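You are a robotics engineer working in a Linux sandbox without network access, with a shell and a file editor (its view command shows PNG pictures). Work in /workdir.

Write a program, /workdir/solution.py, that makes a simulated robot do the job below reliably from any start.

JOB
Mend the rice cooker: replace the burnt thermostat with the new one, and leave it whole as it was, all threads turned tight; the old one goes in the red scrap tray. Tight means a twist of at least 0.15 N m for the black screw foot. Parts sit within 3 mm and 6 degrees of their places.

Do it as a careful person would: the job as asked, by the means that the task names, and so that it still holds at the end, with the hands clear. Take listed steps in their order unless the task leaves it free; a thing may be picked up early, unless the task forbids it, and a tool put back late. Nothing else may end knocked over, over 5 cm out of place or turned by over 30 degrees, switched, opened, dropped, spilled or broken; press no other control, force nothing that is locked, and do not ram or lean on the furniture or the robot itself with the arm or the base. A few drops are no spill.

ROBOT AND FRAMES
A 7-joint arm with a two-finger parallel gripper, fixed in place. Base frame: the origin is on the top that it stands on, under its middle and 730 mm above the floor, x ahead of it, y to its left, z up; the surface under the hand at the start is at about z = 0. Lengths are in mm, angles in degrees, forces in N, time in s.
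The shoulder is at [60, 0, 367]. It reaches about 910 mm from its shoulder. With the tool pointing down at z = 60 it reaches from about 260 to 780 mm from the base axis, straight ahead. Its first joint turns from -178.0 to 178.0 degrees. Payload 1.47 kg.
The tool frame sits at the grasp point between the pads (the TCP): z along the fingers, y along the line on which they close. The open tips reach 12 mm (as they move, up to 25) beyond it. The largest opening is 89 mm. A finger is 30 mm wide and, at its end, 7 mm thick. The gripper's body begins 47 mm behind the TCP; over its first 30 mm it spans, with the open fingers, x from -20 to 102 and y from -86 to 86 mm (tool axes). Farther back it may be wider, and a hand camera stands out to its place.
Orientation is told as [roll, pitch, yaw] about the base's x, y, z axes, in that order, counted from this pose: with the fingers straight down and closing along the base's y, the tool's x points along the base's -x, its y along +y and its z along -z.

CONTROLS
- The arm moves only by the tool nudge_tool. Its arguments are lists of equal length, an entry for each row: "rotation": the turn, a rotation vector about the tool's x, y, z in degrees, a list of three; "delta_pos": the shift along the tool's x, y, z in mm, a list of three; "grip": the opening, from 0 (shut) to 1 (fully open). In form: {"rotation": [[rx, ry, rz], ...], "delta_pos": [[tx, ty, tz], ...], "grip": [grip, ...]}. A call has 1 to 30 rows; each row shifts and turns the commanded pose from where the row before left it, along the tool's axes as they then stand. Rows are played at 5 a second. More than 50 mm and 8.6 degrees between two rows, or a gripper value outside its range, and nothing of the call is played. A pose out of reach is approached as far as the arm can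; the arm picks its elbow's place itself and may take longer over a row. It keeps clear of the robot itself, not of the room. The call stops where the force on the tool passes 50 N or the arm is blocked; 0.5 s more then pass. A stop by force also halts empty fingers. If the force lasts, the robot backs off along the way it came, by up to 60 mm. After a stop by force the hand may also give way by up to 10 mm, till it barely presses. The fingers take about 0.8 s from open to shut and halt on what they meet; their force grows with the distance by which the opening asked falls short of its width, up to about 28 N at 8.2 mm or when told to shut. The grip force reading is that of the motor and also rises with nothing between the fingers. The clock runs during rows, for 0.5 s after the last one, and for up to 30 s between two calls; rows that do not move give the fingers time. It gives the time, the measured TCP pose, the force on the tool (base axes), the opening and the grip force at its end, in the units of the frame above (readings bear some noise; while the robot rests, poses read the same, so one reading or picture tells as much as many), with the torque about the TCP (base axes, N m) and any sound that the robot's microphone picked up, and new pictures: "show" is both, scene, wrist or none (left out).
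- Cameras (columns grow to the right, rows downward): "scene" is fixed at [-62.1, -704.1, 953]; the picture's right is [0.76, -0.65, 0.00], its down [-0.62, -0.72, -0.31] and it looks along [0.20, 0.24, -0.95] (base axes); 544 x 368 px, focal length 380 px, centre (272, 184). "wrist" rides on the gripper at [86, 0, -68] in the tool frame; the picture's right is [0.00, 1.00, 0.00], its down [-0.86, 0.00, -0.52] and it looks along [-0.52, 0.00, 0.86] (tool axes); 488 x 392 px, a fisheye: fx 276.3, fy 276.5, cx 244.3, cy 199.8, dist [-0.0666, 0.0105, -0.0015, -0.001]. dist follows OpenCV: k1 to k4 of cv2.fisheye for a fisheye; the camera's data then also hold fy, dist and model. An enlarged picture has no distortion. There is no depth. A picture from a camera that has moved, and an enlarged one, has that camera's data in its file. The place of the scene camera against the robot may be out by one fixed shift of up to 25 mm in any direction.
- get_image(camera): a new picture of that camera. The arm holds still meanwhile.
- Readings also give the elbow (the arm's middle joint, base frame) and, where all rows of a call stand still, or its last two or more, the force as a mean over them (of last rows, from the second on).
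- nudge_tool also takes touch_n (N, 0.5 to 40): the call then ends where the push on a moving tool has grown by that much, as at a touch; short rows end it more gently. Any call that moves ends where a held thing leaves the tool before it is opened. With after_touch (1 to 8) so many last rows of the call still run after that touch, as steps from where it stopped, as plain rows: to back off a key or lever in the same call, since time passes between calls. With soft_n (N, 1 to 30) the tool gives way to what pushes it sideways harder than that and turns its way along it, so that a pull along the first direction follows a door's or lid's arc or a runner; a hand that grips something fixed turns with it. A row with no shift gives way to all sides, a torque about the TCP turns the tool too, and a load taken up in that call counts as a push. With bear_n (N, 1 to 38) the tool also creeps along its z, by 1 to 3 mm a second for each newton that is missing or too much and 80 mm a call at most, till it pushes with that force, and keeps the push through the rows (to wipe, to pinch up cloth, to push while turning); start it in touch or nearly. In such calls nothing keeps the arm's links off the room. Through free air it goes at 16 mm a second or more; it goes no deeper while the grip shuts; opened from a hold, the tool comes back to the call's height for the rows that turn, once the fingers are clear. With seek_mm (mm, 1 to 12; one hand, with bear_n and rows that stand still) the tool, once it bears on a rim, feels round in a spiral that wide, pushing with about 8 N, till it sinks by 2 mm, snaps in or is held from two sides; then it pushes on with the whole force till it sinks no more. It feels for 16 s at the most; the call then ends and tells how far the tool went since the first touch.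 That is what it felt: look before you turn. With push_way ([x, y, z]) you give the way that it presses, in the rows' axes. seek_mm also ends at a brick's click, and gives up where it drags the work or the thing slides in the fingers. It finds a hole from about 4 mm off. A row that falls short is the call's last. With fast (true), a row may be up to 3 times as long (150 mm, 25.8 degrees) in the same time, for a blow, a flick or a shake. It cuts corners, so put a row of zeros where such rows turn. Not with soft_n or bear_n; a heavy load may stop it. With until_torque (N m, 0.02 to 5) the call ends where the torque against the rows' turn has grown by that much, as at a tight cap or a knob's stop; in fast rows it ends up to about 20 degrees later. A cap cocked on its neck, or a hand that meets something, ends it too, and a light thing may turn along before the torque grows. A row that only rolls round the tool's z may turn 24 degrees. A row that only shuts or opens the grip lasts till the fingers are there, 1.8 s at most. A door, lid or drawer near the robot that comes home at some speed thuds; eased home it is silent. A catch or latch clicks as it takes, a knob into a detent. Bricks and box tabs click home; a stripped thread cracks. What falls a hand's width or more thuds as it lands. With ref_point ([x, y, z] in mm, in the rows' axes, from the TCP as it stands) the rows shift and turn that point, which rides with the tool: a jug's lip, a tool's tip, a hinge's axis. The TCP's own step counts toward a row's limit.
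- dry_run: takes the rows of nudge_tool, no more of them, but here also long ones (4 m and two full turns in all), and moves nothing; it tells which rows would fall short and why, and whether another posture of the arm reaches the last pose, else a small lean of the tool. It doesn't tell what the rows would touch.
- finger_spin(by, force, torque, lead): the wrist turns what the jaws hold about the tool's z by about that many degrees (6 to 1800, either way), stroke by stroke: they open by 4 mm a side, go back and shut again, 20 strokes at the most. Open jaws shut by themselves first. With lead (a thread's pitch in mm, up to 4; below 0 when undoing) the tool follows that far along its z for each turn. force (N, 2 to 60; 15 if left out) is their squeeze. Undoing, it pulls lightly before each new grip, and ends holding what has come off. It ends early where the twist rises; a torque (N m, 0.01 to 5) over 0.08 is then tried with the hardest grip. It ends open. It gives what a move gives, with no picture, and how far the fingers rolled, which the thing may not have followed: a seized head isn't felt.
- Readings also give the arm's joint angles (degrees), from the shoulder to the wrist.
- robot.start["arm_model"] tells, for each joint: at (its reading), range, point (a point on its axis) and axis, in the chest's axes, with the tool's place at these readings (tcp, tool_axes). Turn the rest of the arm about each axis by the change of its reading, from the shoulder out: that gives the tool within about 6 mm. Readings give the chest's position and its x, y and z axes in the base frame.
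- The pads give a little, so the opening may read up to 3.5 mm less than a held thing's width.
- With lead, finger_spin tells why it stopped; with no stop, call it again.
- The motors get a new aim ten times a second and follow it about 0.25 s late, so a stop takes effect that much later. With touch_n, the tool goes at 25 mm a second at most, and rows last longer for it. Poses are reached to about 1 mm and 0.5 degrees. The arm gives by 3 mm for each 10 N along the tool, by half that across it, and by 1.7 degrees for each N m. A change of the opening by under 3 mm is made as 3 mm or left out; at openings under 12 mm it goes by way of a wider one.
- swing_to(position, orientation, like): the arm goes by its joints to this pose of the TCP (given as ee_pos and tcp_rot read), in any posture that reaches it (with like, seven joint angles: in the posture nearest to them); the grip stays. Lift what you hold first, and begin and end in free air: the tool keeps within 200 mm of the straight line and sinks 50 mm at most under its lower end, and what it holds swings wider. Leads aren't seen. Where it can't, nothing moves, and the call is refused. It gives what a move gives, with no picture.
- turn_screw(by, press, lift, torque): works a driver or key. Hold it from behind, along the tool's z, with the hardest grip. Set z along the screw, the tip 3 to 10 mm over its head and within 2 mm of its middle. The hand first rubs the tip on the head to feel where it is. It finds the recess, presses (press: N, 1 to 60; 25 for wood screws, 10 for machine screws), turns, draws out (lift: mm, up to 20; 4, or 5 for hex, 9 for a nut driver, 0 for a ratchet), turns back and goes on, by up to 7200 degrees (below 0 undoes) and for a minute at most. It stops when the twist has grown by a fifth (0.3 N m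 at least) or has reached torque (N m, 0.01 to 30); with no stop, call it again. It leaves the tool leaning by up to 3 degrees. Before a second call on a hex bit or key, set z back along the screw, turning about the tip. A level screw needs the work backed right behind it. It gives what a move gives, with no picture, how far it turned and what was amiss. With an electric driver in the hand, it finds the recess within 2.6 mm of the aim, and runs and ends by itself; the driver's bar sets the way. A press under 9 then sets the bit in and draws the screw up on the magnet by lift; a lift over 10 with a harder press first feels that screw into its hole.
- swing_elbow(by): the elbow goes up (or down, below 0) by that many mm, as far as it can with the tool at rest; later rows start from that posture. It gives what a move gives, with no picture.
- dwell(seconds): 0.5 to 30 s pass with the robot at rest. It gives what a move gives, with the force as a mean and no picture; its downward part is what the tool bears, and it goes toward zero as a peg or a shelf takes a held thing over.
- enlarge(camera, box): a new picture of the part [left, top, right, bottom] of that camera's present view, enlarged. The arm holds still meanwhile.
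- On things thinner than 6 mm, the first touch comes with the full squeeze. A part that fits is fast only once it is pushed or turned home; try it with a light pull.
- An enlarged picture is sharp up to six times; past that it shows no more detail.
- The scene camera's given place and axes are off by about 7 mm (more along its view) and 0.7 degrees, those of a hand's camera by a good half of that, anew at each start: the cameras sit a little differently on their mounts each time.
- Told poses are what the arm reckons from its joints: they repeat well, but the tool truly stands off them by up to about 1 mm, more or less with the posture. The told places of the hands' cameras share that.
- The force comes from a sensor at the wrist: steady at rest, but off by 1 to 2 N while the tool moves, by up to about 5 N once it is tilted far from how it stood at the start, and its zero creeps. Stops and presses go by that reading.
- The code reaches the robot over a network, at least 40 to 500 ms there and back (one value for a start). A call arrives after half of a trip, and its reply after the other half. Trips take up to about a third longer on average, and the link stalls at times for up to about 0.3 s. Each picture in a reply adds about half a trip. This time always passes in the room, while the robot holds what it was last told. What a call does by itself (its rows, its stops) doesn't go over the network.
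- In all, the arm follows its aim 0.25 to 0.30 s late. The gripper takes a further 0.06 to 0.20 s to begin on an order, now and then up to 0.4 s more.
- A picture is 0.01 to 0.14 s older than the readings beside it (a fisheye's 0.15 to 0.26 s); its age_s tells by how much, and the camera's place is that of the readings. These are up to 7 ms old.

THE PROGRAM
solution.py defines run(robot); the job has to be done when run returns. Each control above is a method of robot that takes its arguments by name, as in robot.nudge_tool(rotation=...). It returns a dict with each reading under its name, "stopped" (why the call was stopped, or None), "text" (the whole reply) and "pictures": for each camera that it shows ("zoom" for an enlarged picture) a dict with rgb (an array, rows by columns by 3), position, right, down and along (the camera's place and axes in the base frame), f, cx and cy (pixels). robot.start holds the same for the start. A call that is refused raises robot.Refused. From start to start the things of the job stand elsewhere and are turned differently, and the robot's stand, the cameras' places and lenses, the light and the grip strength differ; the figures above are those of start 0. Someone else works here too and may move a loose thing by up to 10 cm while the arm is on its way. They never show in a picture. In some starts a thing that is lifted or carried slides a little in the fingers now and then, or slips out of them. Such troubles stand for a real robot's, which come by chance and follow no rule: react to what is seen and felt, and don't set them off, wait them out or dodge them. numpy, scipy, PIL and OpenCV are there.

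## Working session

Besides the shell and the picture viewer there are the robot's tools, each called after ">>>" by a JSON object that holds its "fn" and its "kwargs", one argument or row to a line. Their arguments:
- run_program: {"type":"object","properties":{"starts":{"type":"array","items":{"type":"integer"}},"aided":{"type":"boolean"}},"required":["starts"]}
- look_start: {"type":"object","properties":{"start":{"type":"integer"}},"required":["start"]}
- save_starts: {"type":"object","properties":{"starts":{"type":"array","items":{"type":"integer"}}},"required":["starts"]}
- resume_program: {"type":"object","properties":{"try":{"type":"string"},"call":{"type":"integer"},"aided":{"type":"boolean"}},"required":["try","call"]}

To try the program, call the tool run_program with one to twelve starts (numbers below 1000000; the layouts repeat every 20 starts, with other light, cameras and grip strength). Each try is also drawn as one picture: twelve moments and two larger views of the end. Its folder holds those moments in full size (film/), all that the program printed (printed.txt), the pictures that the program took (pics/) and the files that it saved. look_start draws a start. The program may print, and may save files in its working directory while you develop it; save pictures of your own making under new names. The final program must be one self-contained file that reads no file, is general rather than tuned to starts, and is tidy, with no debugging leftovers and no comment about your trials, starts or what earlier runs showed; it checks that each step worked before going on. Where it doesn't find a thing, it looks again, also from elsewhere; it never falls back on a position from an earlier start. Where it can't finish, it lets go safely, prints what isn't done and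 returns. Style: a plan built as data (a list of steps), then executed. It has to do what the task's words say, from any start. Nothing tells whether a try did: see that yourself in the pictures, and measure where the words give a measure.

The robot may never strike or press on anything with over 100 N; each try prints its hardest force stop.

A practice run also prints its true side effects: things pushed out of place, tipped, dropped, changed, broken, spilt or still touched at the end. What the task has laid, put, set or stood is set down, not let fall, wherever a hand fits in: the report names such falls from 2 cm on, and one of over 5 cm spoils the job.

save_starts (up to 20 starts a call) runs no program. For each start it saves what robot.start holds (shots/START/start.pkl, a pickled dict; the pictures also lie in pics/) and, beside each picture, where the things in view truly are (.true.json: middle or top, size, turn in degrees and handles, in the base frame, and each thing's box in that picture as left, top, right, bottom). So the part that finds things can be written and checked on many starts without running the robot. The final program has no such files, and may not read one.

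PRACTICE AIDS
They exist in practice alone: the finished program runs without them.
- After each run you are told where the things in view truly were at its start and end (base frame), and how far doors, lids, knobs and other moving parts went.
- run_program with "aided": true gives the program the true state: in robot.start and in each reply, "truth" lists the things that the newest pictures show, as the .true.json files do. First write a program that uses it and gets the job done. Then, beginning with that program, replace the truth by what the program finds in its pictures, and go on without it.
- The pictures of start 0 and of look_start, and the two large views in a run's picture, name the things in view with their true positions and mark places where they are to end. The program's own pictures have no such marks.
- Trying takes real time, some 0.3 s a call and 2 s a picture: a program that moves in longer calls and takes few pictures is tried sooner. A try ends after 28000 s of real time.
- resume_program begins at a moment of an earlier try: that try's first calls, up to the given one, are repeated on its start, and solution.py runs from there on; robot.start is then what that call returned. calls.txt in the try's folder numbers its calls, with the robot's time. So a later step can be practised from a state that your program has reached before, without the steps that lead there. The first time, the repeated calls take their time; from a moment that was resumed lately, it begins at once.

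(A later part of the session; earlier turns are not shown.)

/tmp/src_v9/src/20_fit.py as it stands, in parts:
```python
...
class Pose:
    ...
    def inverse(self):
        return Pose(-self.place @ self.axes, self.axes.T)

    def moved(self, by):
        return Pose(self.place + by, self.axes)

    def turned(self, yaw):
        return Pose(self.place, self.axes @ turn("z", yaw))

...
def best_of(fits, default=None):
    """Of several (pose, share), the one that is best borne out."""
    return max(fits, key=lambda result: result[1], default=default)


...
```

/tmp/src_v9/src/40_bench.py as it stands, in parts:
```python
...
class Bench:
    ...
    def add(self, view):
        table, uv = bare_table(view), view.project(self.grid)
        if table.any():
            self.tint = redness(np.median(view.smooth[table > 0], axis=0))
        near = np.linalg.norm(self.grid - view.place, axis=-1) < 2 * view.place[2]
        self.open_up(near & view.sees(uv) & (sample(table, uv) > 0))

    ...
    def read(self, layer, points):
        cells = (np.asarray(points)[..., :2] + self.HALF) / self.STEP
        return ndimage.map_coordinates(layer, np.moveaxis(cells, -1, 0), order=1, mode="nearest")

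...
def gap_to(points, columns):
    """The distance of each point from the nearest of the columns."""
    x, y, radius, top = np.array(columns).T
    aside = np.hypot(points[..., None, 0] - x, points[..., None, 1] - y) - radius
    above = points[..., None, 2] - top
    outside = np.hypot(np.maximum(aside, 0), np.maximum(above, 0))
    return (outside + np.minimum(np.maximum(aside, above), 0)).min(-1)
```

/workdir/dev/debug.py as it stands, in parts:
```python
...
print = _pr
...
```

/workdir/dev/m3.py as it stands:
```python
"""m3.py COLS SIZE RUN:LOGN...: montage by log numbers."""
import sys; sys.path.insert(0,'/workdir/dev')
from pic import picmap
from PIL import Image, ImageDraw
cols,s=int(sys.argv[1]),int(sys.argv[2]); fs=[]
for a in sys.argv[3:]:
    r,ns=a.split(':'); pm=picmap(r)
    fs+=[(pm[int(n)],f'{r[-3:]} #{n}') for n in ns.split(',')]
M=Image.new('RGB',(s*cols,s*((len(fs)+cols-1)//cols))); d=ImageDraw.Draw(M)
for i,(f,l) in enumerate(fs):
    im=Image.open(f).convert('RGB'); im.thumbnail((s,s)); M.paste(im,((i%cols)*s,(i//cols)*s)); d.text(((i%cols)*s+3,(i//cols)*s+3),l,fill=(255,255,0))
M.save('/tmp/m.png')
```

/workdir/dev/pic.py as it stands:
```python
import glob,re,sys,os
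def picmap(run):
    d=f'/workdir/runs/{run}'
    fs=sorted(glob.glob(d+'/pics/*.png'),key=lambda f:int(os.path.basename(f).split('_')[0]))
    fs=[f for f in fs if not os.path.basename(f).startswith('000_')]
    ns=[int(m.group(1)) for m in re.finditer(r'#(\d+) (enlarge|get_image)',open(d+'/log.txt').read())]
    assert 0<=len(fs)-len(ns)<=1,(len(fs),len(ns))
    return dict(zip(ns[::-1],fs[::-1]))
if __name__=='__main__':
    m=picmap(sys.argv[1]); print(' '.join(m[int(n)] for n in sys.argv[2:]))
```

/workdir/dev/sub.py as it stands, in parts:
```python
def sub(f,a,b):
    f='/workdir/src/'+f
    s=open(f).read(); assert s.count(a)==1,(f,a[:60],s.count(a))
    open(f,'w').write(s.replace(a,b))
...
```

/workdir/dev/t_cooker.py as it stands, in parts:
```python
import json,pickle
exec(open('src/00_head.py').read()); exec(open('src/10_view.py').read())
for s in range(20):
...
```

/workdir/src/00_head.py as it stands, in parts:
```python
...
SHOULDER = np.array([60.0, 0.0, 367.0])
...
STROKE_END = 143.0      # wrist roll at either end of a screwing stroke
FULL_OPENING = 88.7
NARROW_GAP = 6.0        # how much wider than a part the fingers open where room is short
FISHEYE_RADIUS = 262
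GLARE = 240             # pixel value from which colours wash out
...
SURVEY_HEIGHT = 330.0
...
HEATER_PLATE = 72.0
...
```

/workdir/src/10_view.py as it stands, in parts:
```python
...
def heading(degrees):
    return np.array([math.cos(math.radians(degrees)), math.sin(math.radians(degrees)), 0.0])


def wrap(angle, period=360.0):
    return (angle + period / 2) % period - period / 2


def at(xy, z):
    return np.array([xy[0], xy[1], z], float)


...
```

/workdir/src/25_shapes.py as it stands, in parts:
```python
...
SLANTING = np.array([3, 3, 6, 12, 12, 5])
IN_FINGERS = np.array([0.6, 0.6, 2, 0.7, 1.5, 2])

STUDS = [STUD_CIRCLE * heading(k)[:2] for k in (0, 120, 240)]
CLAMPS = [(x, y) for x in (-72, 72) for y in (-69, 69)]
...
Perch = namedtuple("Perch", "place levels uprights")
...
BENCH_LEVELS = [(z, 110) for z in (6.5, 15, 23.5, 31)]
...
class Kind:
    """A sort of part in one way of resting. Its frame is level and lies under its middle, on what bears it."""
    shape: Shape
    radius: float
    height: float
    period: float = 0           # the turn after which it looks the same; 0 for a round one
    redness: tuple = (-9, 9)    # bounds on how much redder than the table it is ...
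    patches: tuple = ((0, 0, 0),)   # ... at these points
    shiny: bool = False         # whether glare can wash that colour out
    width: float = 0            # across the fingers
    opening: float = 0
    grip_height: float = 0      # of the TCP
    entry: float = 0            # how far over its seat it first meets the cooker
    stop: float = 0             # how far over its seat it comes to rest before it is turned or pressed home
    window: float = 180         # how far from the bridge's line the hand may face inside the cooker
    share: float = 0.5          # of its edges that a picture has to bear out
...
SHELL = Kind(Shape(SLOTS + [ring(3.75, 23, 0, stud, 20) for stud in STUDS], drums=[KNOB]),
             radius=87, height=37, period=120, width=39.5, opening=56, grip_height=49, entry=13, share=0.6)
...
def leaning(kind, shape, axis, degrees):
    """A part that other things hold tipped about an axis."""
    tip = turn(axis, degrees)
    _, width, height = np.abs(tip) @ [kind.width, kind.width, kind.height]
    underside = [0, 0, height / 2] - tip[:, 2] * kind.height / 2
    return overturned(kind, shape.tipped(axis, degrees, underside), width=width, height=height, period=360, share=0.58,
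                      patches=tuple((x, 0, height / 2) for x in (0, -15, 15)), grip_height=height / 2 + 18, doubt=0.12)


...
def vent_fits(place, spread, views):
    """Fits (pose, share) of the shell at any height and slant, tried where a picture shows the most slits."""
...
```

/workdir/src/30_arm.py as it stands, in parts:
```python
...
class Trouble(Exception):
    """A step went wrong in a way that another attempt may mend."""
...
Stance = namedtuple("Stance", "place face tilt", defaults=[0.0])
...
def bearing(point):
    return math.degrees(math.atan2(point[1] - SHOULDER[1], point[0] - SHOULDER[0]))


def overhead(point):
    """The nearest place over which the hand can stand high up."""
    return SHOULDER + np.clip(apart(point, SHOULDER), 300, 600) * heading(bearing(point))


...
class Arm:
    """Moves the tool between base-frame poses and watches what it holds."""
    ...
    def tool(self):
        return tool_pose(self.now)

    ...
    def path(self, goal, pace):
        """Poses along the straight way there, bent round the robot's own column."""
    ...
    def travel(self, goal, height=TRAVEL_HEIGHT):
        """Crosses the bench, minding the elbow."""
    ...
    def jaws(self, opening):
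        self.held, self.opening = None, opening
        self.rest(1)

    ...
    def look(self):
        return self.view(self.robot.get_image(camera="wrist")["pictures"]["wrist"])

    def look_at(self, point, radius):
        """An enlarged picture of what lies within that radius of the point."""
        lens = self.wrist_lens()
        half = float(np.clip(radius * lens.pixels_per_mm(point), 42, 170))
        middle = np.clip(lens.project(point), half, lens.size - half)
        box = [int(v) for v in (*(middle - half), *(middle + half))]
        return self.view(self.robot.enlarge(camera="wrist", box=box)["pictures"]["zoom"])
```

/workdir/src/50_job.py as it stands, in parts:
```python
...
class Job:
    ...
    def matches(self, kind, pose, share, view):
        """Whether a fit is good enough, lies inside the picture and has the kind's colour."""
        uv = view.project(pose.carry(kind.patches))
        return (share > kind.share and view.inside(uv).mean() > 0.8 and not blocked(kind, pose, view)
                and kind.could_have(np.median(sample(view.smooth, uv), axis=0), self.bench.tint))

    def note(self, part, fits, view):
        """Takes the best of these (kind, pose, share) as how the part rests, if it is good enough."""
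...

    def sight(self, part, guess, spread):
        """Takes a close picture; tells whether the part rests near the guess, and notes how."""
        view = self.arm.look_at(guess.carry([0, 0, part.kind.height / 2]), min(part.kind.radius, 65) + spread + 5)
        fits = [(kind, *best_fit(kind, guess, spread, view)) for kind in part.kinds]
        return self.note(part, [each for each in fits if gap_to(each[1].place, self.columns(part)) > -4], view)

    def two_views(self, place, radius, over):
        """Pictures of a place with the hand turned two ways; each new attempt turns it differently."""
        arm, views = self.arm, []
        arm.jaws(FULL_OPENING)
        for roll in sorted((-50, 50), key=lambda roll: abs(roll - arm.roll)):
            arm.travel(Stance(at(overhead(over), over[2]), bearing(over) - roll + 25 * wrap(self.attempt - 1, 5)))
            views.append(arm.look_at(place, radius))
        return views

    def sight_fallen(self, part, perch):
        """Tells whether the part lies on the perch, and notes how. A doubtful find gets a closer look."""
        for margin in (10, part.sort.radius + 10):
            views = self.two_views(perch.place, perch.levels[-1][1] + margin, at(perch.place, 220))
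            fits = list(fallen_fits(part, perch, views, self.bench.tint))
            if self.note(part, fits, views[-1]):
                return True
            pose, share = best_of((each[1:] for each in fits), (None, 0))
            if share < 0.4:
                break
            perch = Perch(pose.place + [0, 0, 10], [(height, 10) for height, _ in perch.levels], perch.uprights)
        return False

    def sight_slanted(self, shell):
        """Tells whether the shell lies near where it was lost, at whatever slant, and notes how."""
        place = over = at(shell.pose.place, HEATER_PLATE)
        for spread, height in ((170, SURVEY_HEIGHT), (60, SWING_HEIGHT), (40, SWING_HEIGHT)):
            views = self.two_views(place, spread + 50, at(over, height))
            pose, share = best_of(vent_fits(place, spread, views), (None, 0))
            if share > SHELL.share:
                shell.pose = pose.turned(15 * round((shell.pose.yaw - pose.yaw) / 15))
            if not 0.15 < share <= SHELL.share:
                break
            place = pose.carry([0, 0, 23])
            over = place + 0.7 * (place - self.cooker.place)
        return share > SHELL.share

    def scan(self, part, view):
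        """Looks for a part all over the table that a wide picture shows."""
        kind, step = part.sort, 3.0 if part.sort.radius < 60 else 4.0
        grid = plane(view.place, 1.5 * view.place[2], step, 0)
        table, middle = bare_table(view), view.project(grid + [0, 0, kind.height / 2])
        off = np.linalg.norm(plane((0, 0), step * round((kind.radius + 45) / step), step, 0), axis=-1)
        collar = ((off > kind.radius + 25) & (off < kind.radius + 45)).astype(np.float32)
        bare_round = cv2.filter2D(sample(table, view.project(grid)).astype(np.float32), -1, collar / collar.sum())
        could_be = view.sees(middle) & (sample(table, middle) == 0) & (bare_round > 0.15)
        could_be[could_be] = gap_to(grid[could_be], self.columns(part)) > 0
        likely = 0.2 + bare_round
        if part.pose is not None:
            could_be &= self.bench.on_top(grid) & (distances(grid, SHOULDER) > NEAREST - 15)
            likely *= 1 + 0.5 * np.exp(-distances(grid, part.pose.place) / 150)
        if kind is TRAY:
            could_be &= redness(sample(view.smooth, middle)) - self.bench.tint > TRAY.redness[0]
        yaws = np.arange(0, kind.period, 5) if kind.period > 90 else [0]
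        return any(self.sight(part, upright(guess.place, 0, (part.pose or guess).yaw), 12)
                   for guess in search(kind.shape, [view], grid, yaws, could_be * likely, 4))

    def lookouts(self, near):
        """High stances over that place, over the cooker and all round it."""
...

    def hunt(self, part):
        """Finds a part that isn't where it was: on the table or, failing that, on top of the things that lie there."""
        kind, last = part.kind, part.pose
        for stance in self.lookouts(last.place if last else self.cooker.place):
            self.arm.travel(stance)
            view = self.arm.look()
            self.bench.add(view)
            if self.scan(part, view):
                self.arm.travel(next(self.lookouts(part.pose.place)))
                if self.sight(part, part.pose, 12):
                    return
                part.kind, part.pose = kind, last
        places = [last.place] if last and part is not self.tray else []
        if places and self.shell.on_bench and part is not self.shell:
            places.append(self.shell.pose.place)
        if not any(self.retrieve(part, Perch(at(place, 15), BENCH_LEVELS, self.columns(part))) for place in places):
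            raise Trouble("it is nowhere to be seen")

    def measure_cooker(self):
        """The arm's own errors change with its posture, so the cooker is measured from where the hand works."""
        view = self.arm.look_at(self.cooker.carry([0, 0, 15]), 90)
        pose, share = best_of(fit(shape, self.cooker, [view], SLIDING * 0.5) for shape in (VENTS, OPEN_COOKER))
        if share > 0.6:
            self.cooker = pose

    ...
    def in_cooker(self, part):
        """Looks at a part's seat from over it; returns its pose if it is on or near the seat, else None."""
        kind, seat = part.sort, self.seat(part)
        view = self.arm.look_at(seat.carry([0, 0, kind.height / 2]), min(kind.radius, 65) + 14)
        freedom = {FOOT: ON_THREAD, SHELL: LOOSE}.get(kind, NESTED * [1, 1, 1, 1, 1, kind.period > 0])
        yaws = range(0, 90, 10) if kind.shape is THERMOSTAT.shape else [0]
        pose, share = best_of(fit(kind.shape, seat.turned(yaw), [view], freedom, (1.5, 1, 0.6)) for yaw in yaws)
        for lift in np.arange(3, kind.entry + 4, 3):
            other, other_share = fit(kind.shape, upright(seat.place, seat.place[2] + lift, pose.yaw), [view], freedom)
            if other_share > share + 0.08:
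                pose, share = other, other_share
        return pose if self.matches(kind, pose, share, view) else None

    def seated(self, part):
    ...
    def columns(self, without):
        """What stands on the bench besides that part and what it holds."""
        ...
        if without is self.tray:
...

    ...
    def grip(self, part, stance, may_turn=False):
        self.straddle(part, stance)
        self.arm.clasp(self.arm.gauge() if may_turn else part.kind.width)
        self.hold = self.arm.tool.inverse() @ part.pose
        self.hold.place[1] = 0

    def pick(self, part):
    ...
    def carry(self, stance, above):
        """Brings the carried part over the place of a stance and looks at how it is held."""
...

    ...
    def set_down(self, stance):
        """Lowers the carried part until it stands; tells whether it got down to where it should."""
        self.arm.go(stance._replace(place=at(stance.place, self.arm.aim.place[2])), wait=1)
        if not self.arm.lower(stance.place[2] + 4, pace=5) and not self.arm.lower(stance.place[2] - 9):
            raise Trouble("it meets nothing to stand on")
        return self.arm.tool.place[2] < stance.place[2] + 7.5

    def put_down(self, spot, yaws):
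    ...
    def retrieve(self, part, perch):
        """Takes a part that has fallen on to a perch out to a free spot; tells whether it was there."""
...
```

```bash
cd /workdir && for s in 314 315; do echo == $s; grep -v '^   #' runs/049_start$s/log.txt | sed -n '/LET GO/,$p' | grep -v 'COOKER\|recover' | cut -c1-190 | head -42; done
```

```text
== 314
!! take_off shell: LET GO at 111 from the middle, z 199
 > take_off ['shell']
  SEE in_cooker shell #257 share 0.21 red 0.63 NO [266.60 -380.19 88.00] yaw -0.1 lean 1.0 TRUE [86.0, -318.0, 21.0] z0 -1.0 yaw -72.0 tilt 1
 > retrieve ['shell']
  VENTS #263 #265 n 40 cpu 19 share 0.94 mid [86.8 -317.4 21.8] [87.47 -317.48 3.86] yaw -131.9 lean 2.0 TRUE [86.0, -318.0, 21.0] z0 -1.0 yaw -72.0 tilt 1
 > park []
  SPOT shell [46.4 -410.1]
  HOLD shell #275 share 0.65 hold [0.05 -0.32 50.85] change [0.10 -0.32 1.41] rot [-0.4 -0.7 -0.0] world [47.23 -410.35 33.85] yaw -39.8 lean 1.4 TRUE [47.0, -410.0, 52.0] z0 31.0 yaw -85.0 
 > release []
 > put_in ['shell']
  SEE in_cooker shell #284 share 0.16 red 0.51 NO [266.98 -379.75 87.62] yaw 0.0 lean 0.3 TRUE [46.0, -410.0, 19.0] z0 0.0 yaw -85.0 tilt 0
  SEATED False [-220.74 -30.33 -89.00] yaw -40.1 lean 0.0
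  SEE sight shell #288 share 0.89 red 0.17 ok [46.08 -410.42 0.00] yaw 4.7 lean 0.0 TRUE [46.0, -410.0, 19.0] z0 0.0 yaw -85.0 tilt 0
 > pick ['shell']
!! put_in shell: LET GO at 0 from the middle, z 173
 > put_in ['shell']
  SEE in_cooker shell #304 share 0.97 red 0.17 ok [268.98 -379.29 93.09] yaw 0.1 lean 4.0 TRUE [268.0, -380.0, 111.0] z0 84.0 yaw -90.0 tilt 4
  SEATED False [2.04 0.91 4.09] yaw -0.0 lean 4.0
  SEE in_cooker shell #307 share 0.97 red 0.18 ok [268.97 -379.28 93.10] yaw 0.1 lean 4.0 TRUE [268.0, -380.0, 111.0] z0 84.0 yaw -90.0 tilt 4
 > pick ['shell']
  HOLD shell #317 share 0.94 hold [0.47 -1.66 49.81] change [0.44 -1.66 0.01] rot [0.1 -0.4 0.1] world [268.26 -380.43 124.09] yaw -0.4 lean 4.3 TRUE [267.0, -381.0, 142.0] z0 115.0 yaw -90.
 > insert ['shell']
  HOLD shell #322 share 0.92 hold [0.07 -1.69 50.14] change [-0.40 -0.03 0.32] rot [0.2 -0.1 0.2] world [267.43 -380.85 93.48] yaw 0.0 lean 3.7 TRUE [266.0, -380.0, 112.0] z0 88.0 yaw -90.0 
 > release []
  SEE in_cooker shell #328 share 0.95 red 0.18 ok [267.19 -379.93 89.05] yaw -0.1 lean 0.2 TRUE [267.0, -380.0, 107.0] z0 89.0 yaw -90.0 tilt 0
  SEATED True [0.03 0.01 0.05] yaw -0.0 lean 0.2
 > take_off ['shell']
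  SEE in_cooker shell #331 share 0.95 red 0.18 ok [267.11 -380.04 89.01] yaw -0.1 lean 0.2 TRUE [267.0, -380.0, 107.0] z0 89.0 yaw -90.0 tilt 0
 > pick ['shell']
 > park []
  SPOT shell [47.1 -410.0]
!! take_off shell: LET GO at 0 from the middle, z 199
 > take_off ['shell']
  SEE in_cooker shell #345 share 0.96 red 0.18 ok [266.14 -380.79 88.47] yaw 0.0 lean 0.2 TRUE [266.0, -381.0, 107.0] z0 89.0 yaw -90.0 tilt 0
 > pick ['shell']
 > park []
  SPOT shell [46.1 -411.1]
  HOLD shell #357 share 0.90 hold [-0.21 0.07 49.18] change [0.19 0.07 -0.25] rot [0.1 -0.0 -0.0] world [46.44 -411.08 35.02] yaw -29.8 lean 0.6 TRUE [47.0, -411.0, 54.0] z0 34.0 yaw -120.0 
 > release []
 > put_in ['shell']
  SEE in_cooker shell #367 share 0.15 red 0.52 NO [266.96 -380.17 87.86] yaw -0.0 lean 0.6 TRUE [47.0, -411.0, 19.0] z0 0.0 yaw -120.0 tilt 0
  SEATED False [-220.29 -30.60 -89.00] yaw -29.9 lean 0.0
== 315
!! take_off shell: LET GO at 185 from the middle, z 200
 > take_off ['shell']
  SEE in_cooker shell #261 share 0.13 red 0.66 NO [430.14 267.19 89.23] yaw 90.5 lean 1.3 TRUE [412.0, 92.0, 54.0] z0 -7.0 yaw -15.0 tilt 26
 > retrieve ['shell']
  VENTS #265 #267 n 40 cpu 16 share 0.90 mid [411.5 92.0 54.8] [412.15 99.94 38.61] yaw -90.1 lean 26.1 TRUE [412.0, 92.0, 54.0] z0 -7.0 yaw -15.0 tilt 26
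 > park []
  SPOT shell [399.9 46.9]
  HOLD shell #277 share 0.59 hold [-22.44 0.01 53.36] change [-0.02 0.01 4.32] rot [0.1 -1.6 -1.3] world [400.36 44.18 30.68] yaw 81.1 lean 1.8 TRUE [401.0, 43.0, 49.0] z0 29.0 yaw 6.0 tilt 
 > release []
 > put_in ['shell']
  SEE in_cooker shell #285 share 0.15 red 0.61 NO [429.73 267.21 87.93] yaw 90.3 lean 1.3 TRUE [401.0, 43.0, 19.0] z0 0.0 yaw 3.0 tilt 0
  SEATED False [-220.56 30.60 -89.00] yaw -10.5 lean 0.0
  SEE sight shell #289 share 0.83 red 0.08 ok [399.98 43.59 0.00] yaw 93.4 lean 0.0 TRUE [401.0, 43.0, 19.0] z0 0.0 yaw 3.0 tilt 0
 > pick ['shell']
!! put_in shell: LET GO at 1 from the middle, z 174
 > put_in ['shell']
  SEE in_cooker shell #305 share 0.62 red 0.18 ok [426.35 266.76 89.87] yaw 90.5 lean 0.2 TRUE [434.0, 269.0, 120.0] z0 102.0 yaw 0.0 tilt 0
  SEATED True [0.12 -0.45 0.87] yaw 0.0 lean 0.2
 > take_off ['shell']
  SEE in_cooker shell #308 share 0.63 red 0.19 ok [427.42 268.99 92.06] yaw 90.5 lean 0.4 TRUE [434.0, 269.0, 120.0] z0 102.0 yaw 0.0 tilt 0
 > pick ['shell']
!! take_off shell: the fingers met something on the way down
 > take_off ['shell']
  SEE in_cooker shell #320 share 0.66 red 0.18 ok [427.78 267.10 90.59] yaw 90.4 lean 0.4 TRUE [434.0, 269.0, 120.0] z0 102.0 yaw 0.0 tilt 0
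 > pick ['shell']
!! take_off shell: the fingers met something on the way down
 > take_off ['shell']
  SEE in_cooker shell #334 share 0.64 red 0.18 ok [430.25 270.12 93.53] yaw 90.4 lean 0.5 TRUE [434.0, 269.0, 120.0] z0 102.0 yaw 0.0 tilt 0
 > pick ['shell']
!! take_off shell: the fingers met something on the way down
 > take_off ['shell']
  SEE in_cooker shell #347 share 0.61 red 0.25 ok [426.44 271.22 91.15] yaw 90.5 lean 0.4 TRUE [435.0, 269.0, 120.0] z0 102.0 yaw 0.0 tilt 0
 > pick ['shell']
!! take_off shell: the fingers met something on the way down
 > take_off ['shell']
  SEE in_cooker shell #359 share 0.63 red 0.31 ok [427.84 269.02 92.23] yaw 90.4 lean 0.4 TRUE [435.0, 270.0, 120.0] z0 102.0 yaw 0.0 tilt 0
 > pick ['shell']
!! take_off shell: the fingers met something on the way down
 > take_off ['shell']
  SEE in_cooker shell #372 share 0.62 red 0.19 ok [432.51 269.99 96.73] yaw 90.4 lean 1.6 TRUE [436.0, 270.0, 120.0] z0 102.0 yaw 0.0 tilt 0
 > pick ['shell']
 > park []
```

```bash
cd /workdir && for s in 313; do echo == $s; grep -v '^   #' runs/049_start$s/log.txt | sed -n '/LET GO/,$p' | grep -v 'COOKER\|recover\|SEE sight.*NO\| > ' | cut -c1-175 | awk 'NR<16 || /!!|SPOT|share 0.[5-9]/' | head -50; done;  sed -n '/LET GO/,$p' runs/049_start312/log.txt | grep -v enlarge | cut -c1-175 | sed -n '8,34p'
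```

```text
== 313
!! take_off shell: LET GO at 75 from the middle, z 200
  SEE in_cooker shell #261 share 0.15 red 0.23 NO [529.77 266.54 88.99] yaw 90.3 lean 0.9 TRUE [529.0, 262.0, 120.0] z0 102.0 yaw 0.0 tilt 0
  VENTS #265 #267 n 40 cpu 35 share 0.98 mid [528.8 261.1 120.6] [528.72 261.07 102.56] yaw 104.7 lean 0.2 TRUE [529.0, 262.0, 120.0] z0 102.0 yaw 0.0 tilt 0
  SPOT shell [470.0 46.5]
  HOLD shell #276 share 0.62 hold [0.36 -0.14 50.20] change [0.04 -0.14 0.56] rot [0.0 0.1 -0.0] world [470.64 46.22 35.60] yaw 49.9 lean 0.2 TRUE [470.0, 46.0, 54.0] z0 35.0 
  SEE in_cooker shell #285 share 0.17 red 0.60 NO [529.78 266.92 87.18] yaw 89.8 lean 0.7 TRUE [471.0, 47.0, 19.0] z0 0.0 yaw -25.0 tilt 0
  SEATED False [-220.48 60.28 -89.00] yaw -40.2 lean 0.0
  SEE sight shell #289 share 0.85 red 0.14 ok [470.51 46.51 0.00] yaw 65.0 lean 0.0 TRUE [471.0, 47.0, 19.0] z0 0.0 yaw -25.0 tilt 0
!! put_in shell: LET GO at 0 from the middle, z 200
  SEE in_cooker shell #304 share 0.13 red 0.65 NO [529.94 266.49 88.15] yaw 90.3 lean 0.4 TRUE [434.0, 194.0, 70.0] z0 -23.0 yaw -83.0 tilt 40
  SEATED False [-0.32 0.38 91.00] yaw -0.2 lean 0.0
  SEE in_cooker shell #307 share 0.15 red 0.64 NO [529.75 266.93 87.26] yaw 90.0 lean 0.5 TRUE [434.0, 194.0, 70.0] z0 -23.0 yaw -83.0 tilt 40
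  VENTS #311 #313 n 40 cpu 9 share 0.18 mid [565.4 336.4 72.7] [570.23 350.29 62.27] yaw -111.7 lean 54.6 TRUE [434.0, 194.0, 70.0] z0 -23.0 yaw -83.0 tilt 40
  VENTS #316 #318 n 40 cpu 10 share 0.17 mid [582.7 325.2 123.2] [568.92 326.19 111.61] yaw 4.0 lean 50.0 TRUE [434.0, 194.0, 70.0] z0 -23.0 yaw -83.0 tilt 40
  VENTS #321 #323 n 40 cpu 12 share 0.19 mid [572.0 321.2 20.1] [574.88 314.80 3.48] yaw 113.6 lean 22.9 TRUE [434.0, 194.0, 70.0] z0 -23.0 yaw -83.0 tilt 40
!! put_in shell: it is nowhere to be seen
!! put_in shell: it is nowhere to be seen
!! put_in shell: it is nowhere to be seen
  VENTS #683 #685 n 40 cpu 20 share 0.92 mid [434.1 193.5 69.9] [443.60 200.24 56.17] yaw -132.3 lean 40.3 TRUE [434.0, 194.0, 70.0] z0 -23.0 yaw -83.0 tilt 40
  SPOT shell [470.3 46.8]
  HOLD shell #695 share 0.61 hold [14.04 0.30 51.86] change [0.25 0.30 0.35] rot [-0.0 -0.0 0.2] world [470.85 47.45 34.35] yaw 80.2 lean 0.4 TRUE [471.0, 48.0, 52.0] z0 33.0 
  SEE sight shell #705 share 0.81 red 0.13 ok [470.53 48.24 0.00] yaw 110.3 lean 0.0 TRUE [471.0, 48.0, 19.0] z0 0.0 yaw -100.0 tilt 0
!! put_in shell: the fingers didn't close on it
  SEE sight shell #724 share 0.81 red 0.27 ok [427.78 16.26 0.00] yaw 110.5 lean 0.0 TRUE [428.0, 16.0, 19.0] z0 0.0 yaw -100.0 tilt 0
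  SEE sight shell #729 share 0.81 red 0.11 ok [428.17 16.22 0.00] yaw 110.5 lean 0.0 TRUE [428.0, 16.0, 19.0] z0 0.0 yaw -100.0 tilt 0
  HOLD shell #739 share 0.86 hold [-0.81 0.03 48.75] change [-0.05 0.03 -0.45] rot [0.0 0.1 0.0] world [530.86 265.59 125.75] yaw 89.9 lean 0.4 TRUE [531.0, 265.0, 144.0] z0 1
  SEE in_cooker shell #749 share 0.93 red 0.17 ok [530.36 267.03 89.12] yaw 90.0 lean 0.3 TRUE [530.0, 267.0, 107.0] z0 89.0 yaw -120.0 tilt 0
  SEE in_cooker shell #752 share 0.92 red 0.17 ok [530.25 266.92 88.93] yaw 90.1 lean 0.1 TRUE [530.0, 267.0, 107.0] z0 89.0 yaw -120.0 tilt 0
  SPOT shell [470.2 47.0]
!! take_off shell: LET GO at 1 from the middle, z 199
  SEE in_cooker shell #766 share 0.93 red 0.21 ok [527.51 263.92 98.94] yaw 87.4 lean 6.8 TRUE [527.0, 266.0, 117.0] z0 84.0 yaw -123.0 tilt 7
  SPOT shell [470.2 47.0]
  SPOT shell [340.2 537.0]
!! take_off shell: there is no room to set it down
!!   setting it down: there is no room to set it down
  SEE sight shell #847 share 0.61 red 0.20 ok [341.13 534.67 0.00] yaw 110.9 lean 0.0 TRUE [341.0, 535.0, 19.0] z0 0.0 yaw -99.0 tilt 0
  SEE sight shell #854 share 0.71 red 0.20 ok [341.34 535.19 0.00] yaw 110.6 lean 0.0 TRUE [341.0, 535.0, 19.0] z0 0.0 yaw -99.0 tilt 0
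  SEE sight shell #876 share 0.81 red 0.30 ok [341.33 534.91 0.00] yaw 110.7 lean 0.0 TRUE [341.0, 535.0, 19.0] z0 0.0 yaw -99.0 tilt 0
!! take_off shell: it is nowhere to be seen
  SEE sight shell #961 share 0.83 red 0.25 ok [340.73 535.15 0.00] yaw 110.7 lean 0.0 TRUE [341.0, 535.0, 19.0] z0 0.0 yaw -99.0 tilt 0
  SEE sight shell #971 share 0.61 red 0.20 ok [340.72 534.49 0.00] yaw 110.9 lean 0.0 TRUE [341.0, 535.0, 19.0] z0 0.0 yaw -99.0 tilt 0
  SEE sight shell #976 share 0.70 red 0.20 ok [341.50 534.91 0.00] yaw 110.6 lean 0.0 TRUE [341.0, 535.0, 19.0] z0 0.0 yaw -99.0 tilt 0
  SEE sight shell #996 share 0.80 red 0.30 ok [341.34 534.54 0.00] yaw 110.7 lean 0.0 TRUE [341.0, 535.0, 19.0] z0 0.0 yaw -99.0 tilt 0
!! take_off shell: it is nowhere to be seen
  SEE sight shell #1090 share 0.61 red 0.20 ok [340.69 534.64 0.00] yaw 110.9 lean 0.0 TRUE [341.0, 535.0, 19.0] z0 0.0 yaw -99.0 tilt 0
  SEE sight shell #1095 share 0.69 red 0.20 ok [341.34 535.09 0.00] yaw 110.7 lean 0.0 TRUE [341.0, 535.0, 19.0] z0 0.0 yaw -99.0 tilt 0
  SEE sight shell #1097 share 0.60 red 0.19 ok [341.36 534.93 0.00] yaw 110.6 lean 0.0 TRUE [341.0, 535.0, 19.0] z0 0.0 yaw -99.0 tilt 0
  SEE sight shell #1104 share 0.82 red 0.21 ok [340.94 535.01 0.00] yaw 110.7 lean 0.0 TRUE [341.0, 535.0, 19.0] z0 0.0 yaw -99.0 tilt 0
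!! put_in shell: LET GO at 1 from the middle, z 200
  VENTS #1130 #1132 n 40 cpu 12 share 0.97 mid [395.8 464.5 18.5] [395.82 464.49 0.46] yaw -8.9 lean 0.1 TRUE [396.0, 465.0, 19.0] z0 0.0 yaw -129.0 tilt 0
  COOKER [351.52 -44.17 89.00] yaw 45.2 lean 0.0 shares [0.12, 0.85]
  SEE in_cooker shell #254 share 0.16 red 0.67 NO [352.21 -43.69 89.05] yaw 44.4 lean 1.0 TRUE [224.0, -222.0, 19.0] z0 0.0 yaw -97.0 tilt 0
 > retrieve ['shell']
   #255 nudge n1 t472 p[348.7 -21.0 189.3] r[0.0 0.0 134.6] F[0.0 -0.2 0.2] Tz0.0 w88.8 g0.0 j3 -25 j7 52   
   #256 nudge n4 t474 p[349.4 -21.0 330.4] r[-0.1 0.1 134.7] F[0.0 -0.5 0.0] Tz-0.01 w88.8 g0.1 j3 -19 j7 53   
   #257 nudge n10 t476 p[242.6 -236.3 330.4] r[0.0 -0.1 77.3] F[-0.3 -0.8 0.1] Tz0.0 w88.8 g0.1 j3 -34 j7 72   
   #259 nudge n15 t481 p[242.8 -236.2 330.5] r[-0.1 -0.1 177.4] F[-0.3 -0.3 -0.0] Tz0.01 w88.8 g0.0 j3 -48 j7 -12   
  VENTS #258 #260 n 40 cpu 16 share 0.95 mid [223.5 -221.8 19.3] [223.40 -222.04 1.35] yaw 83.7 lean 0.8 TRUE [224.0, -222.0, 19.0] z0 0.0 yaw -97.0 tilt 0
   #261 swing n0 t499 p[242.7 -236.1 330.0] r[0.0 0.0 139.3] F[0.1 -0.3 0.1] Tz0.01 w88.8 g0.1 j3 0 j7 -12 {'position': [242.8, -236.2, 330.5], 'orientation': [-0.099999999999
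   #262 nudge n5 t501 p[223.1 -221.7 220.7] r[0.0 0.0 126.0] F[0.1 -0.5 -0.3] Tz0.0 w88.8 g0.0 j3 2 j7 -0   
   #263 nudge n1 t502 p[223.1 -221.7 220.8] r[0.0 0.0 126.0] F[0.1 -0.4 0.2] Tz0.01 w56.0 g0.1 j3 2 j7 -0   
   #264 nudge n10 t505 p[223.2 -221.9 63.8] r[0.0 0.0 126.0] F[-0.1 -0.2 0.2] Tz0.01 w56.0 g0.0 j3 0 j7 2   
   #265 nudge n4 t507 p[223.5 -222.1 51.9] r[0.1 0.0 126.0] F[0.1 -0.2 0.2] Tz0.01 w56.0 g0.2 j3 -0 j7 2 {'touch_n': 3.0}  
   #266 nudge n1 t509 p[223.6 -221.9 51.8] r[0.0 0.0 126.0] F[0.1 -0.3 0.2] Tz0.01 w28.0 g0.2 j3 -0 j7 2   
   #267 nudge n3 t510 p[223.6 -221.9 51.8] r[0.0 0.0 126.0] F[0.1 -0.3 0.2] Tz0.01 w28.0 g0.0 j3 -0 j7 2   
!! take_off shell: the fingers didn't close on it
 > recover []
   #268 nudge n1 t511 p[223.6 -221.5 52.5] r[0.0 0.0 126.0] F[0.1 -0.3 0.6] Tz0.01 w28.0 g0.0 j3 -0 j7 2   
   #269 nudge n1 t512 p[223.7 -221.5 52.5] r[0.0 0.0 126.0] F[0.1 -0.4 0.4] Tz0.01 w36.8 g0.1 j3 -0 j7 2   
   #270 nudge n4 t514 p[223.1 -221.6 181.0] r[0.0 0.1 126.0] F[0.2 -0.5 0.1] Tz0.0 w36.8 g0.1 j3 4 j7 -2   
 > make_room ['shell']
 > take_off ['shell']
 > put_in ['shell']
   #271 nudge n1 t515 p[223.2 -221.5 190.4] r[0.0 0.0 126.0] F[0.0 -0.3 0.2] Tz0.01 w36.8 g0.1 j3 4 j7 -2   
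   #272 nudge n8 t518 p[351.4 -43.2 191.2] r[-0.1 -0.3 135.4] F[0.2 -0.0 -0.0] Tz0.0 w36.8 g0.1 j3 27 j7 24   
  COOKER [351.53 -44.31 89.00] yaw 45.2 lean 0.0 shares [0.08, 0.89]
  SEE in_cooker shell #274 share 0.13 red 0.62 NO [351.66 -44.08 89.34] yaw 44.2 lean 1.4 TRUE [163.0, -159.0, 19.0] z0 0.0 yaw -97.0 tilt 0
```

```bash
cd /workdir && cat runs/0[34]*/log.txt | grep 'SEE in_cooker shell' | grep 'z0 89.0' | awk '{print $6}' | sort -n | uniq -c | head -8; echo; cat runs/0[34]*/log.txt | grep 'SEE in_cooker shell' | grep -v TRUE | awk '{print $6}' | sort -n | uniq -c | awk '$2>0.3' | head -8; echo; grep 'SEE sight shell' runs/049_start313/log.txt | grep ' \[34[01]\.[0-9]* 53' | cut -c1-120 | head -14; sed -n '/#766/,/no room/p' runs/049_start313/log.txt | grep 'HOLD\|touch' | cut -c1-200; python dev/m3.py 3 400 049_start313:$(grep 'SEE sight shell' runs/049_start313/log.txt | grep ' \[34[01]\.[0-9]* 53' | head -6 | sed 's/.*#\([0-9]*\).*/\1/' | paste -sd,)
```

```text
      1 0.91
      1 0.92
      6 0.93
      8 0.94
      7 0.95
      3 0.96

      3 0.91
      9 0.92
     12 0.93
     14 0.94
     11 0.95
      2 0.96

  SEE sight shell #847 share 0.61 red 0.20 ok [341.13 534.67 0.00] yaw 110.9 lean 0.0 TRUE [341.0, 535.0, 19.0] z0 0.0 y
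  SEE sight shell #850 share 0.52 red 0.19 NO [341.39 534.41 0.00] yaw 110.8 lean 0.0 TRUE [341.0, 535.0, 19.0] z0 0.0 y
  SEE sight shell #854 share 0.71 red 0.20 ok [341.34 535.19 0.00] yaw 110.6 lean 0.0 TRUE [341.0, 535.0, 19.0] z0 0.0 y
  SEE sight shell #856 share 0.58 red 0.20 NO [341.56 535.20 0.00] yaw 110.6 lean 0.0 TRUE [341.0, 535.0, 19.0] z0 0.0 y
  SEE sight shell #876 share 0.81 red 0.30 ok [341.33 534.91 0.00] yaw 110.7 lean 0.0 TRUE [341.0, 535.0, 19.0] z0 0.0 y
  SEE sight shell #961 share 0.83 red 0.25 ok [340.73 535.15 0.00] yaw 110.7 lean 0.0 TRUE [341.0, 535.0, 19.0] z0 0.0 y
  SEE sight shell #963 share 0.53 red 0.21 NO [341.17 534.79 0.00] yaw 110.8 lean 0.0 TRUE [341.0, 535.0, 19.0] z0 0.0 y
  SEE sight shell #971 share 0.61 red 0.20 ok [340.72 534.49 0.00] yaw 110.9 lean 0.0 TRUE [341.0, 535.0, 19.0] z0 0.0 y
  SEE sight shell #973 share 0.60 red 0.19 NO [341.47 534.53 0.00] yaw 110.9 lean 0.0 TRUE [341.0, 535.0, 19.0] z0 0.0 y
  SEE sight shell #976 share 0.70 red 0.20 ok [341.50 534.91 0.00] yaw 110.6 lean 0.0 TRUE [341.0, 535.0, 19.0] z0 0.0 y
  SEE sight shell #978 share 0.55 red 0.19 NO [341.17 535.07 0.00] yaw 110.6 lean 0.0 TRUE [341.0, 535.0, 19.0] z0 0.0 y
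  SEE sight shell #996 share 0.80 red 0.30 ok [341.34 534.54 0.00] yaw 110.7 lean 0.0 TRUE [341.0, 535.0, 19.0] z0 0.0 y
  SEE sight shell #998 share 0.55 red 0.19 NO [341.64 534.95 0.00] yaw 110.7 lean 0.0 TRUE [341.0, 535.0, 19.0] z0 0.0 y
  SEE sight shell #1090 share 0.61 red 0.20 ok [340.69 534.64 0.00] yaw 110.9 lean 0.0 TRUE [341.0, 535.0, 19.0] z0 0.0 
   #771 nudge n4 t1469 p[527.6 264.1 148.1] r[0.0 0.1 -179.9] F[0.0 -0.7 0.2] Tz0.01 w55.1 g0.1 j3 13 j7 36 {'touch_n': 3.0} stopped in row 4: the force on the tool changed by as much a 
   #773 nudge n4 t1472 p[526.9 264.8 163.9] r[0.0 0.1 -179.9] F[-0.2 -0.7 -1.2] Tz0.0 w39.6 g27.9 j3 13 j7 35 {'touch_n': 38}  
  HOLD shell #777 share 0.18 hold [-0.48 0.00 50.74] change [0.00 0.00 0.00] rot [0.0 0.0 0.0] world [469.91 47.80 34.36] yaw 59.9 lean 7.0 TRUE [469.0, 47.0, 52.0] z0 19.0 yaw -150.0 tilt 7
   #779 nudge n7 t1480 p[469.6 47.5 61.6] r[0.0 -0.1 152.8] F[-0.1 -0.7 -1.3] Tz0.0 w39.6 g27.6 j3 2 j7 36 {'touch_n': 3.0} stopped in row 7: the force on the tool changed by as much a 
   #780 nudge n5 t1482 p[470.4 47.6 61.2] r[-0.2 0.0 152.9] F[0.0 -0.6 -0.1] Tz0.02 w39.6 g28.0 j3 2 j7 36 {'touch_n': 3.0} stopped in row 3: the force on the tool changed by as much a 
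  HOLD shell #784 share 0.27 hold [-0.48 0.00 50.74] change [0.00 0.00 0.00] rot [0.0 0.0 0.0] world [340.56 536.48 34.36] yaw 109.9 lean 7.3 TRUE [341.0, 536.0, 53.0] z0 20.0 yaw -100.0 tilt 7
   #786 nudge n7 t1492 p[340.7 537.8 61.0] r[-0.2 -0.1 -157.2] F[-0.2 -0.7 -0.5] Tz0.02 w39.6 g28.5 j3 19 j7 53 {'touch_n': 3.0} stopped in row 7: the force on the tool changed by as much a 
   #787 nudge n5 t1493 p[341.7 537.5 60.5] r[-0.3 -0.1 -157.3] F[-0.1 -0.8 0.4] Tz0.01 w39.6 g27.8 j3 19 j7 53 {'touch_n': 3.0} stopped in row 4: the force on the tool changed by as much a 
   #788 nudge n4 t1494 p[341.2 537.7 60.3] r[-0.3 -0.1 -157.2] F[-0.3 -1.0 0.5] Tz0.02 w39.6 g27.1 j3 19 j7 53 {'touch_n': 3.0} stopped in row 3: the force on the tool changed by as much a 
```

View /tmp/m.png

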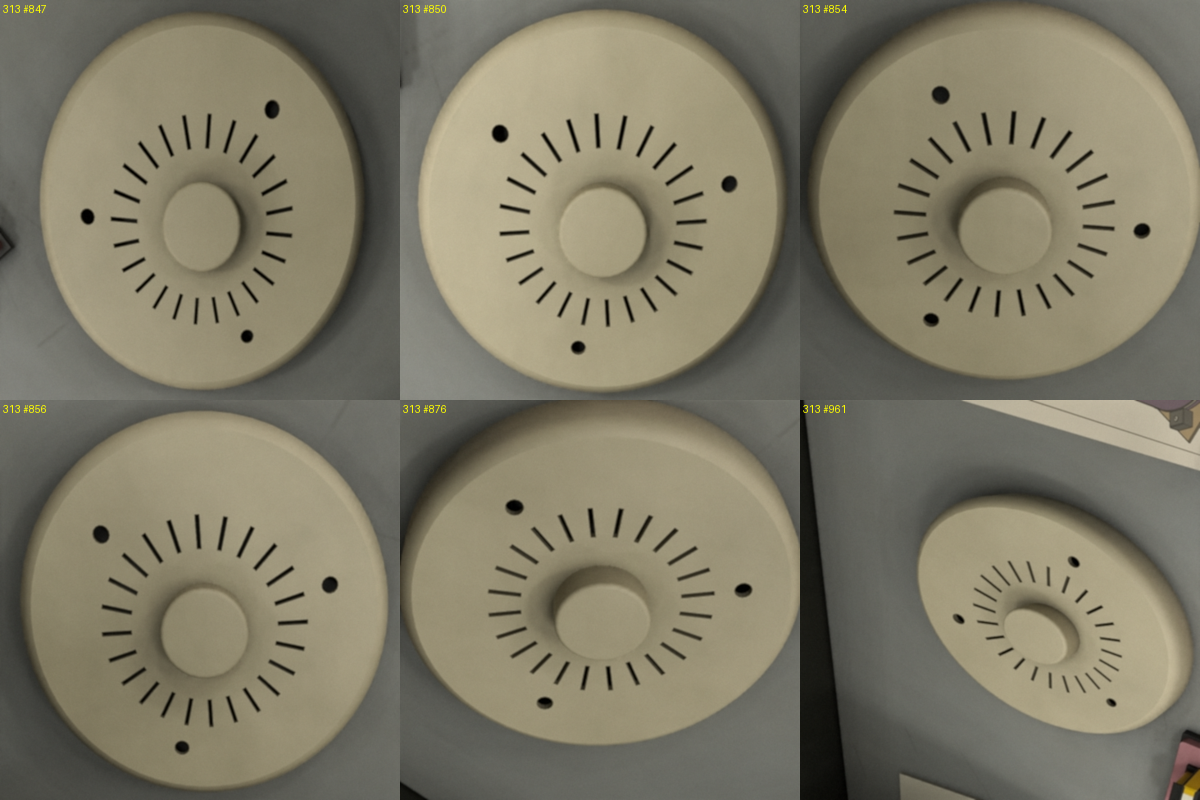

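```bash
cd /workdir && python - <<'EOF'
exec(open('/workdir/dev/sub.py').read())
s=open('/workdir/src/50_job.py').read()
a,b=s.index('    def two_views'),s.index('    def sight_fallen(')
s=s[:a]+'''    def two_views(self, place, radius, height, swing):
        """Pictures of a place with the wrist rolled either way; each new attempt rolls it differently."""
        arm, views = self.arm, []
        arm.jaws(FULL_OPENING)
        for roll in sorted((-swing, swing), key=lambda roll: abs(roll - arm.roll)):
            arm.travel(Stance(at(overhead(place), height), bearing(place) - roll + 25 * wrap(self.attempt - 1, 5)))
            views.append(arm.look_at(place, radius))
        return views

'''+s[b:]
a,b=s.index('    def sight_slanted'),s.index('    def scan(')
s=s[:a]+'''    def sight_slanted(self, shell):
        """Tells whether the shell lies where it was lost or by the cooker, at whatever slant, and notes how."""
        middle = self.cooker.place
        for place in [shell.pose.place] + [middle + 130 * heading(bearing(middle) + k) for k in (180, 90, 0, -90)]:
            views = self.two_views(at(place, HEATER_PLATE), 170, SURVEY_HEIGHT, 95)
            pose, share = best_of(vent_fits(place, 130, views), (None, 0))
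            if share > SURE:
                shell.pose = pose.turned(15 * round((shell.pose.yaw - pose.yaw) / 15))
                return True
        return False

'''+s[b:]
a,b=s.index('    def hunt('),s.index('    def measure_cooker(')
s=s[:a]+'''    def hunt(self, part):
        """Finds a part that isn't where it was: on the table or, failing that, on top of the things that lie there."""
        kind, last = part.kind, part.pose
        for stance in self.lookouts(last.place if last else self.cooker.place):
            self.arm.travel(stance)
            view = self.arm.look()
            self.bench.add(view)
            if self.scan(part, view):
                self.arm.travel(next(self.lookouts(part.pose.place)))
                if self.sight(part, part.pose, 12, leeway=0.1):
                    return
                part.kind, part.pose = kind, last
        places = [last.place] if last and part not in (self.tray, self.shell) else []
        if places and self.shell.on_bench:
            places.append(self.shell.pose.place)
        if not any(self.retrieve(part, Perch(at(place, 15), BENCH_LEVELS, self.columns(part))) for place in places):
            raise Trouble("it is nowhere to be seen")

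'''+s[b:]
open('/workdir/src/50_job.py','w').write(s)
sub('50_job.py','perch.levels[-1][1] + margin, at(perch.place, 220))','perch.levels[-1][1] + margin, 220, 50)')
sub('50_job.py','''    def sight(self, part, guess, spread):''','''    def sight(self, part, guess, spread, leeway=0.0):''')
sub('50_job.py','''        return self.note(part, [each for each in fits if gap_to(each[1].place, self.columns(part)) > -4], view)
''','''        return self.note(part, [(kind, pose, share + leeway) for kind, pose, share in fits
                                if gap_to(pose.place, self.columns(part)) > -4], view)
''')
sub('50_job.py','''        return pose if self.matches(kind, pose, share, view) else None
''','''        return pose if self.matches(kind, pose, share, view) and (kind is not SHELL or share > SURE) else None
''')
sub('25_shapes.py','''IN_FINGERS = np.array([0.6, 0.6, 2, 0.7, 1.5, 2])
''','''IN_FINGERS = np.array([0.6, 0.6, 2, 0.7, 1.5, 2])
SURE = 0.75     # share of the vents' edges that has to fit before the shell's height can be trusted
''')
sub('50_job.py','''        self.hold.place[1] = 0
''','''        self.hold.place[1] -= self.hold.carry([0, 0, part.kind.grip_height - PAD_DEPTH])[1]
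''')
sub('25_shapes.py','''share=0.58,
                      patches=tuple((x, 0, height / 2) for x in (0, -15, 15)), grip_height=height / 2 + 18, doubt=0.12)''','''share=0.58,
                      patches=[(x, 0, height / 2) for x in (0, -15, 15)], grip_height=height / 2 + PAD_DEPTH)''')
sub('25_shapes.py','''    patches: tuple = ((0, 0, 0),)   # ... at these points''','''    patches: tuple = ((0, 0, 0),)   # ... at these points''')
sub('25_shapes.py','patches=[(x, 0, height / 2) for x in (0, -15, 15)]','patches=tuple((x, 0, height / 2) for x in (0, -15, 15))')
sub('00_head.py','''FULL_OPENING = 88.7
''','''FULL_OPENING = 88.7
PAD_DEPTH = 18.0        # how far past the TCP the pads bear on a part
''')
sub('50_job.py','''        return self.arm.tool.place[2] < stance.place[2] + 7.5
''','''        droop = self.carried.kind.radius * math.sin(math.radians((self.arm.tool @ self.hold).lean))
        return self.arm.tool.place[2] < stance.place[2] + droop + 7.5
''')
EOF
cat > /tmp/probe.py <<'EOF'
def run(robot):
    arm = Arm(robot)
    b0 = bearing(arm.aim.place)
    for b in (-57, 0, 60):
        arm.travel(Stance(at(SHOULDER + 330 * heading(b), 300), b))
        for roll, tilt in ((0, 0), (90, 0), (0, -15), (0, -28), (50, -28), (140, 18), (140, 30), (0, 30)):
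            out = []
            for r in (260, 230, 215, 200, 185, 170, 155, 140):
                goal = Stance(at(SHOULDER + r * heading(b), 180), b - roll, tilt)
                poses = arm.path(goal, 40)
                poses = poses[::max(1, len(poses) // 8)][:-1] + poses[-1:]
                poses += [poses[-1].moved([0, 0, -75]), poses[-1].moved([0, 0, -150])]
                rows = [p.inverse() @ q for p, q in zip([arm.aim] + poses, poses)]
                o = robot.dry_run(rotation=[Rotation.from_matrix(x.axes).as_rotvec(degrees=True).tolist() for x in rows], delta_pos=[x.place.tolist() for x in rows], grip=[0.5] * len(rows))
                bad = "short" in o["text"] or "near" in o["text"]
                out.append(f"{r}:{'x' if bad else 'ok'}")
                if b == -57 and (roll, tilt) == (0, 0) and r in (260, 140):
                    print(o["text"][:400])
            print(b, roll, tilt, *out)
EOF
dev/build.sh /tmp/probe.py
```

```text
1891 solution.py
```

>>> {"fn": "run_program", "kwargs": {
  "starts": [312],
  "aided": true
}}

```text
start 312: the program ran to its end; ended at 63 s after 195 calls; force stops 0; side effects: none; picture: runs/050_start312/film.png
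truly, at the start (base frame, mm): new thermostat middle [461.0, -186.0, 14.0], turned -60.0 degrees; cream base shell middle [351.0, -45.0, 107.0], turned -45.0 degrees; black screw foot middle [394.0, -2.0, 121.0], turned -45.0 degrees; black screw foot middle [367.0, -103.0, 121.0], turned -45.0 degrees; black screw foot middle [293.0, -29.0, 121.0], turned -45.0 degrees; burnt thermostat middle [351.0, -45.0, 78.0], turned -45.0 degrees; scrap tray top [397.0, -306.0, 4.0], turned -46.0 degrees; red scrap tray middle [397.0, -306.0, 13.0], turned -46.0 degrees
truly, at the end (base frame, mm): new thermostat middle [461.0, -186.0, 14.0], turned -60.0 degrees; cream base shell middle [351.0, -45.0, 107.0], turned -45.0 degrees; black screw foot middle [394.0, -2.0, 121.0], turned -45.0 degrees; black screw foot middle [367.0, -103.0, 121.0], turned -45.0 degrees; black screw foot middle [293.0, -29.0, 121.0], turned -45.0 degrees; scrap tray top [397.0, -306.0, 4.0], turned -46.0 degrees; finned heat sink middle [211.0, 304.0, 28.0], turned -45.0 degrees; large yellow transformer middle [258.0, 255.0, 27.0], turned 135.0 degrees; yellow block capacitor middle [172.0, 265.0, 22.0], turned 45.0 degrees; black round capacitor middle [220.0, 217.0, 22.0], turned -45.0 degrees; large brown capacitor middle [134.0, 227.0, 32.0], turned 45.0 degrees; green round capacitor middle [144.0, 141.0, 25.0], turned 135.0 degrees; small teal transformer middle [95.0, 189.0, 22.0], turned -45.0 degrees; power board leaflet middle [119.0, 593.0, 133.0], turned -45.0 degrees; rice cooker leaflet middle [565.0, 95.0, 133.0], turned -38.0 degrees
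every row is in reach
would fall short: row 6, 7, 8 (row 6: joint 2, 4 at its end (1 is at the shoulder); short by 12.0 mm and 0.0 degrees; no clear posture reaches the last pose from here)
-57 0 0 260:ok 230:ok 215:ok 200:ok 185:ok 170:x 155:x 140:x
-57 90 0 260:ok 230:x 215:x 200:x 185:x 170:x 155:x 140:x
-57 0 -15 260:ok 230:ok 215:ok 200:ok 185:ok 170:ok 155:x 140:x
-57 0 -28 260:ok 230:ok 215:ok 200:ok 185:ok 170:ok 155:ok 140:x
-57 50 -28 260:ok 230:ok 215:ok 200:ok 185:x 170:x 155:x 140:x
-57 140 18 260:ok 230:ok 215:ok 200:ok 185:ok 170:ok 155:x 140:x
-57 140 30 260:ok 230:ok 215:ok 200:ok 185:ok 170:ok 155:ok 140:x
-57 0 30 260:x 230:x 215:x 200:x 185:x 170:x 155:x 140:x
0 0 0 260:ok 230:ok 215:ok 200:ok 185:ok 170:x 155:x 140:x
0 90 0 260:ok 230:ok 215:ok 200:ok 185:ok 170:x 155:x 140:x
0 0 -15 260:ok 230:ok 215:ok 200:ok 185:ok 170:ok 155:ok 140:ok
0 0 -28 260:ok 230:ok 215:ok 200:ok 185:ok 170:ok 155:ok 140:ok
0 50 -28 260:ok 230:ok 215:ok 200:ok 185:ok 170:ok 155:ok 140:ok
0 140 18 260:ok 230:ok 215:ok 200:ok 185:ok 170:ok 155:ok 140:ok
0 140 30 260:ok 230:ok 215:ok 200:ok 185:ok 170:ok 155:ok 140:ok
0 0 30 260:x 230:x 215:x 200:x 185:x 170:x 155:x 140:x
60 0 0 260:ok 230:x 215:x 200:x 185:x 170:x 155:x 140:x
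60 90 0 260:ok 230:x 215:x 200:x 185:x 170:x 155:x 140:x
60 0 -15 260:ok 230:x 215:x 200:x 185:x 170:x 155:x 140:x
60 0 -28 260:ok 230:x 215:x 200:x 185:x 170:x 155:x 140:x
60 50 -28 260:ok 230:ok 215:ok 200:x 185:x 170:x 155:x 140:x
60 140 18 260:x 230:x 215:x 200:x 185:x 170:x 155:x 140:x
60 140 30 260:x 230:x 215:x 200:x 185:x 170:x 155:x 140:x
60 0 30 260:x 230:x 215:x 200:x 185:x 170:x 155:x 140:x
```

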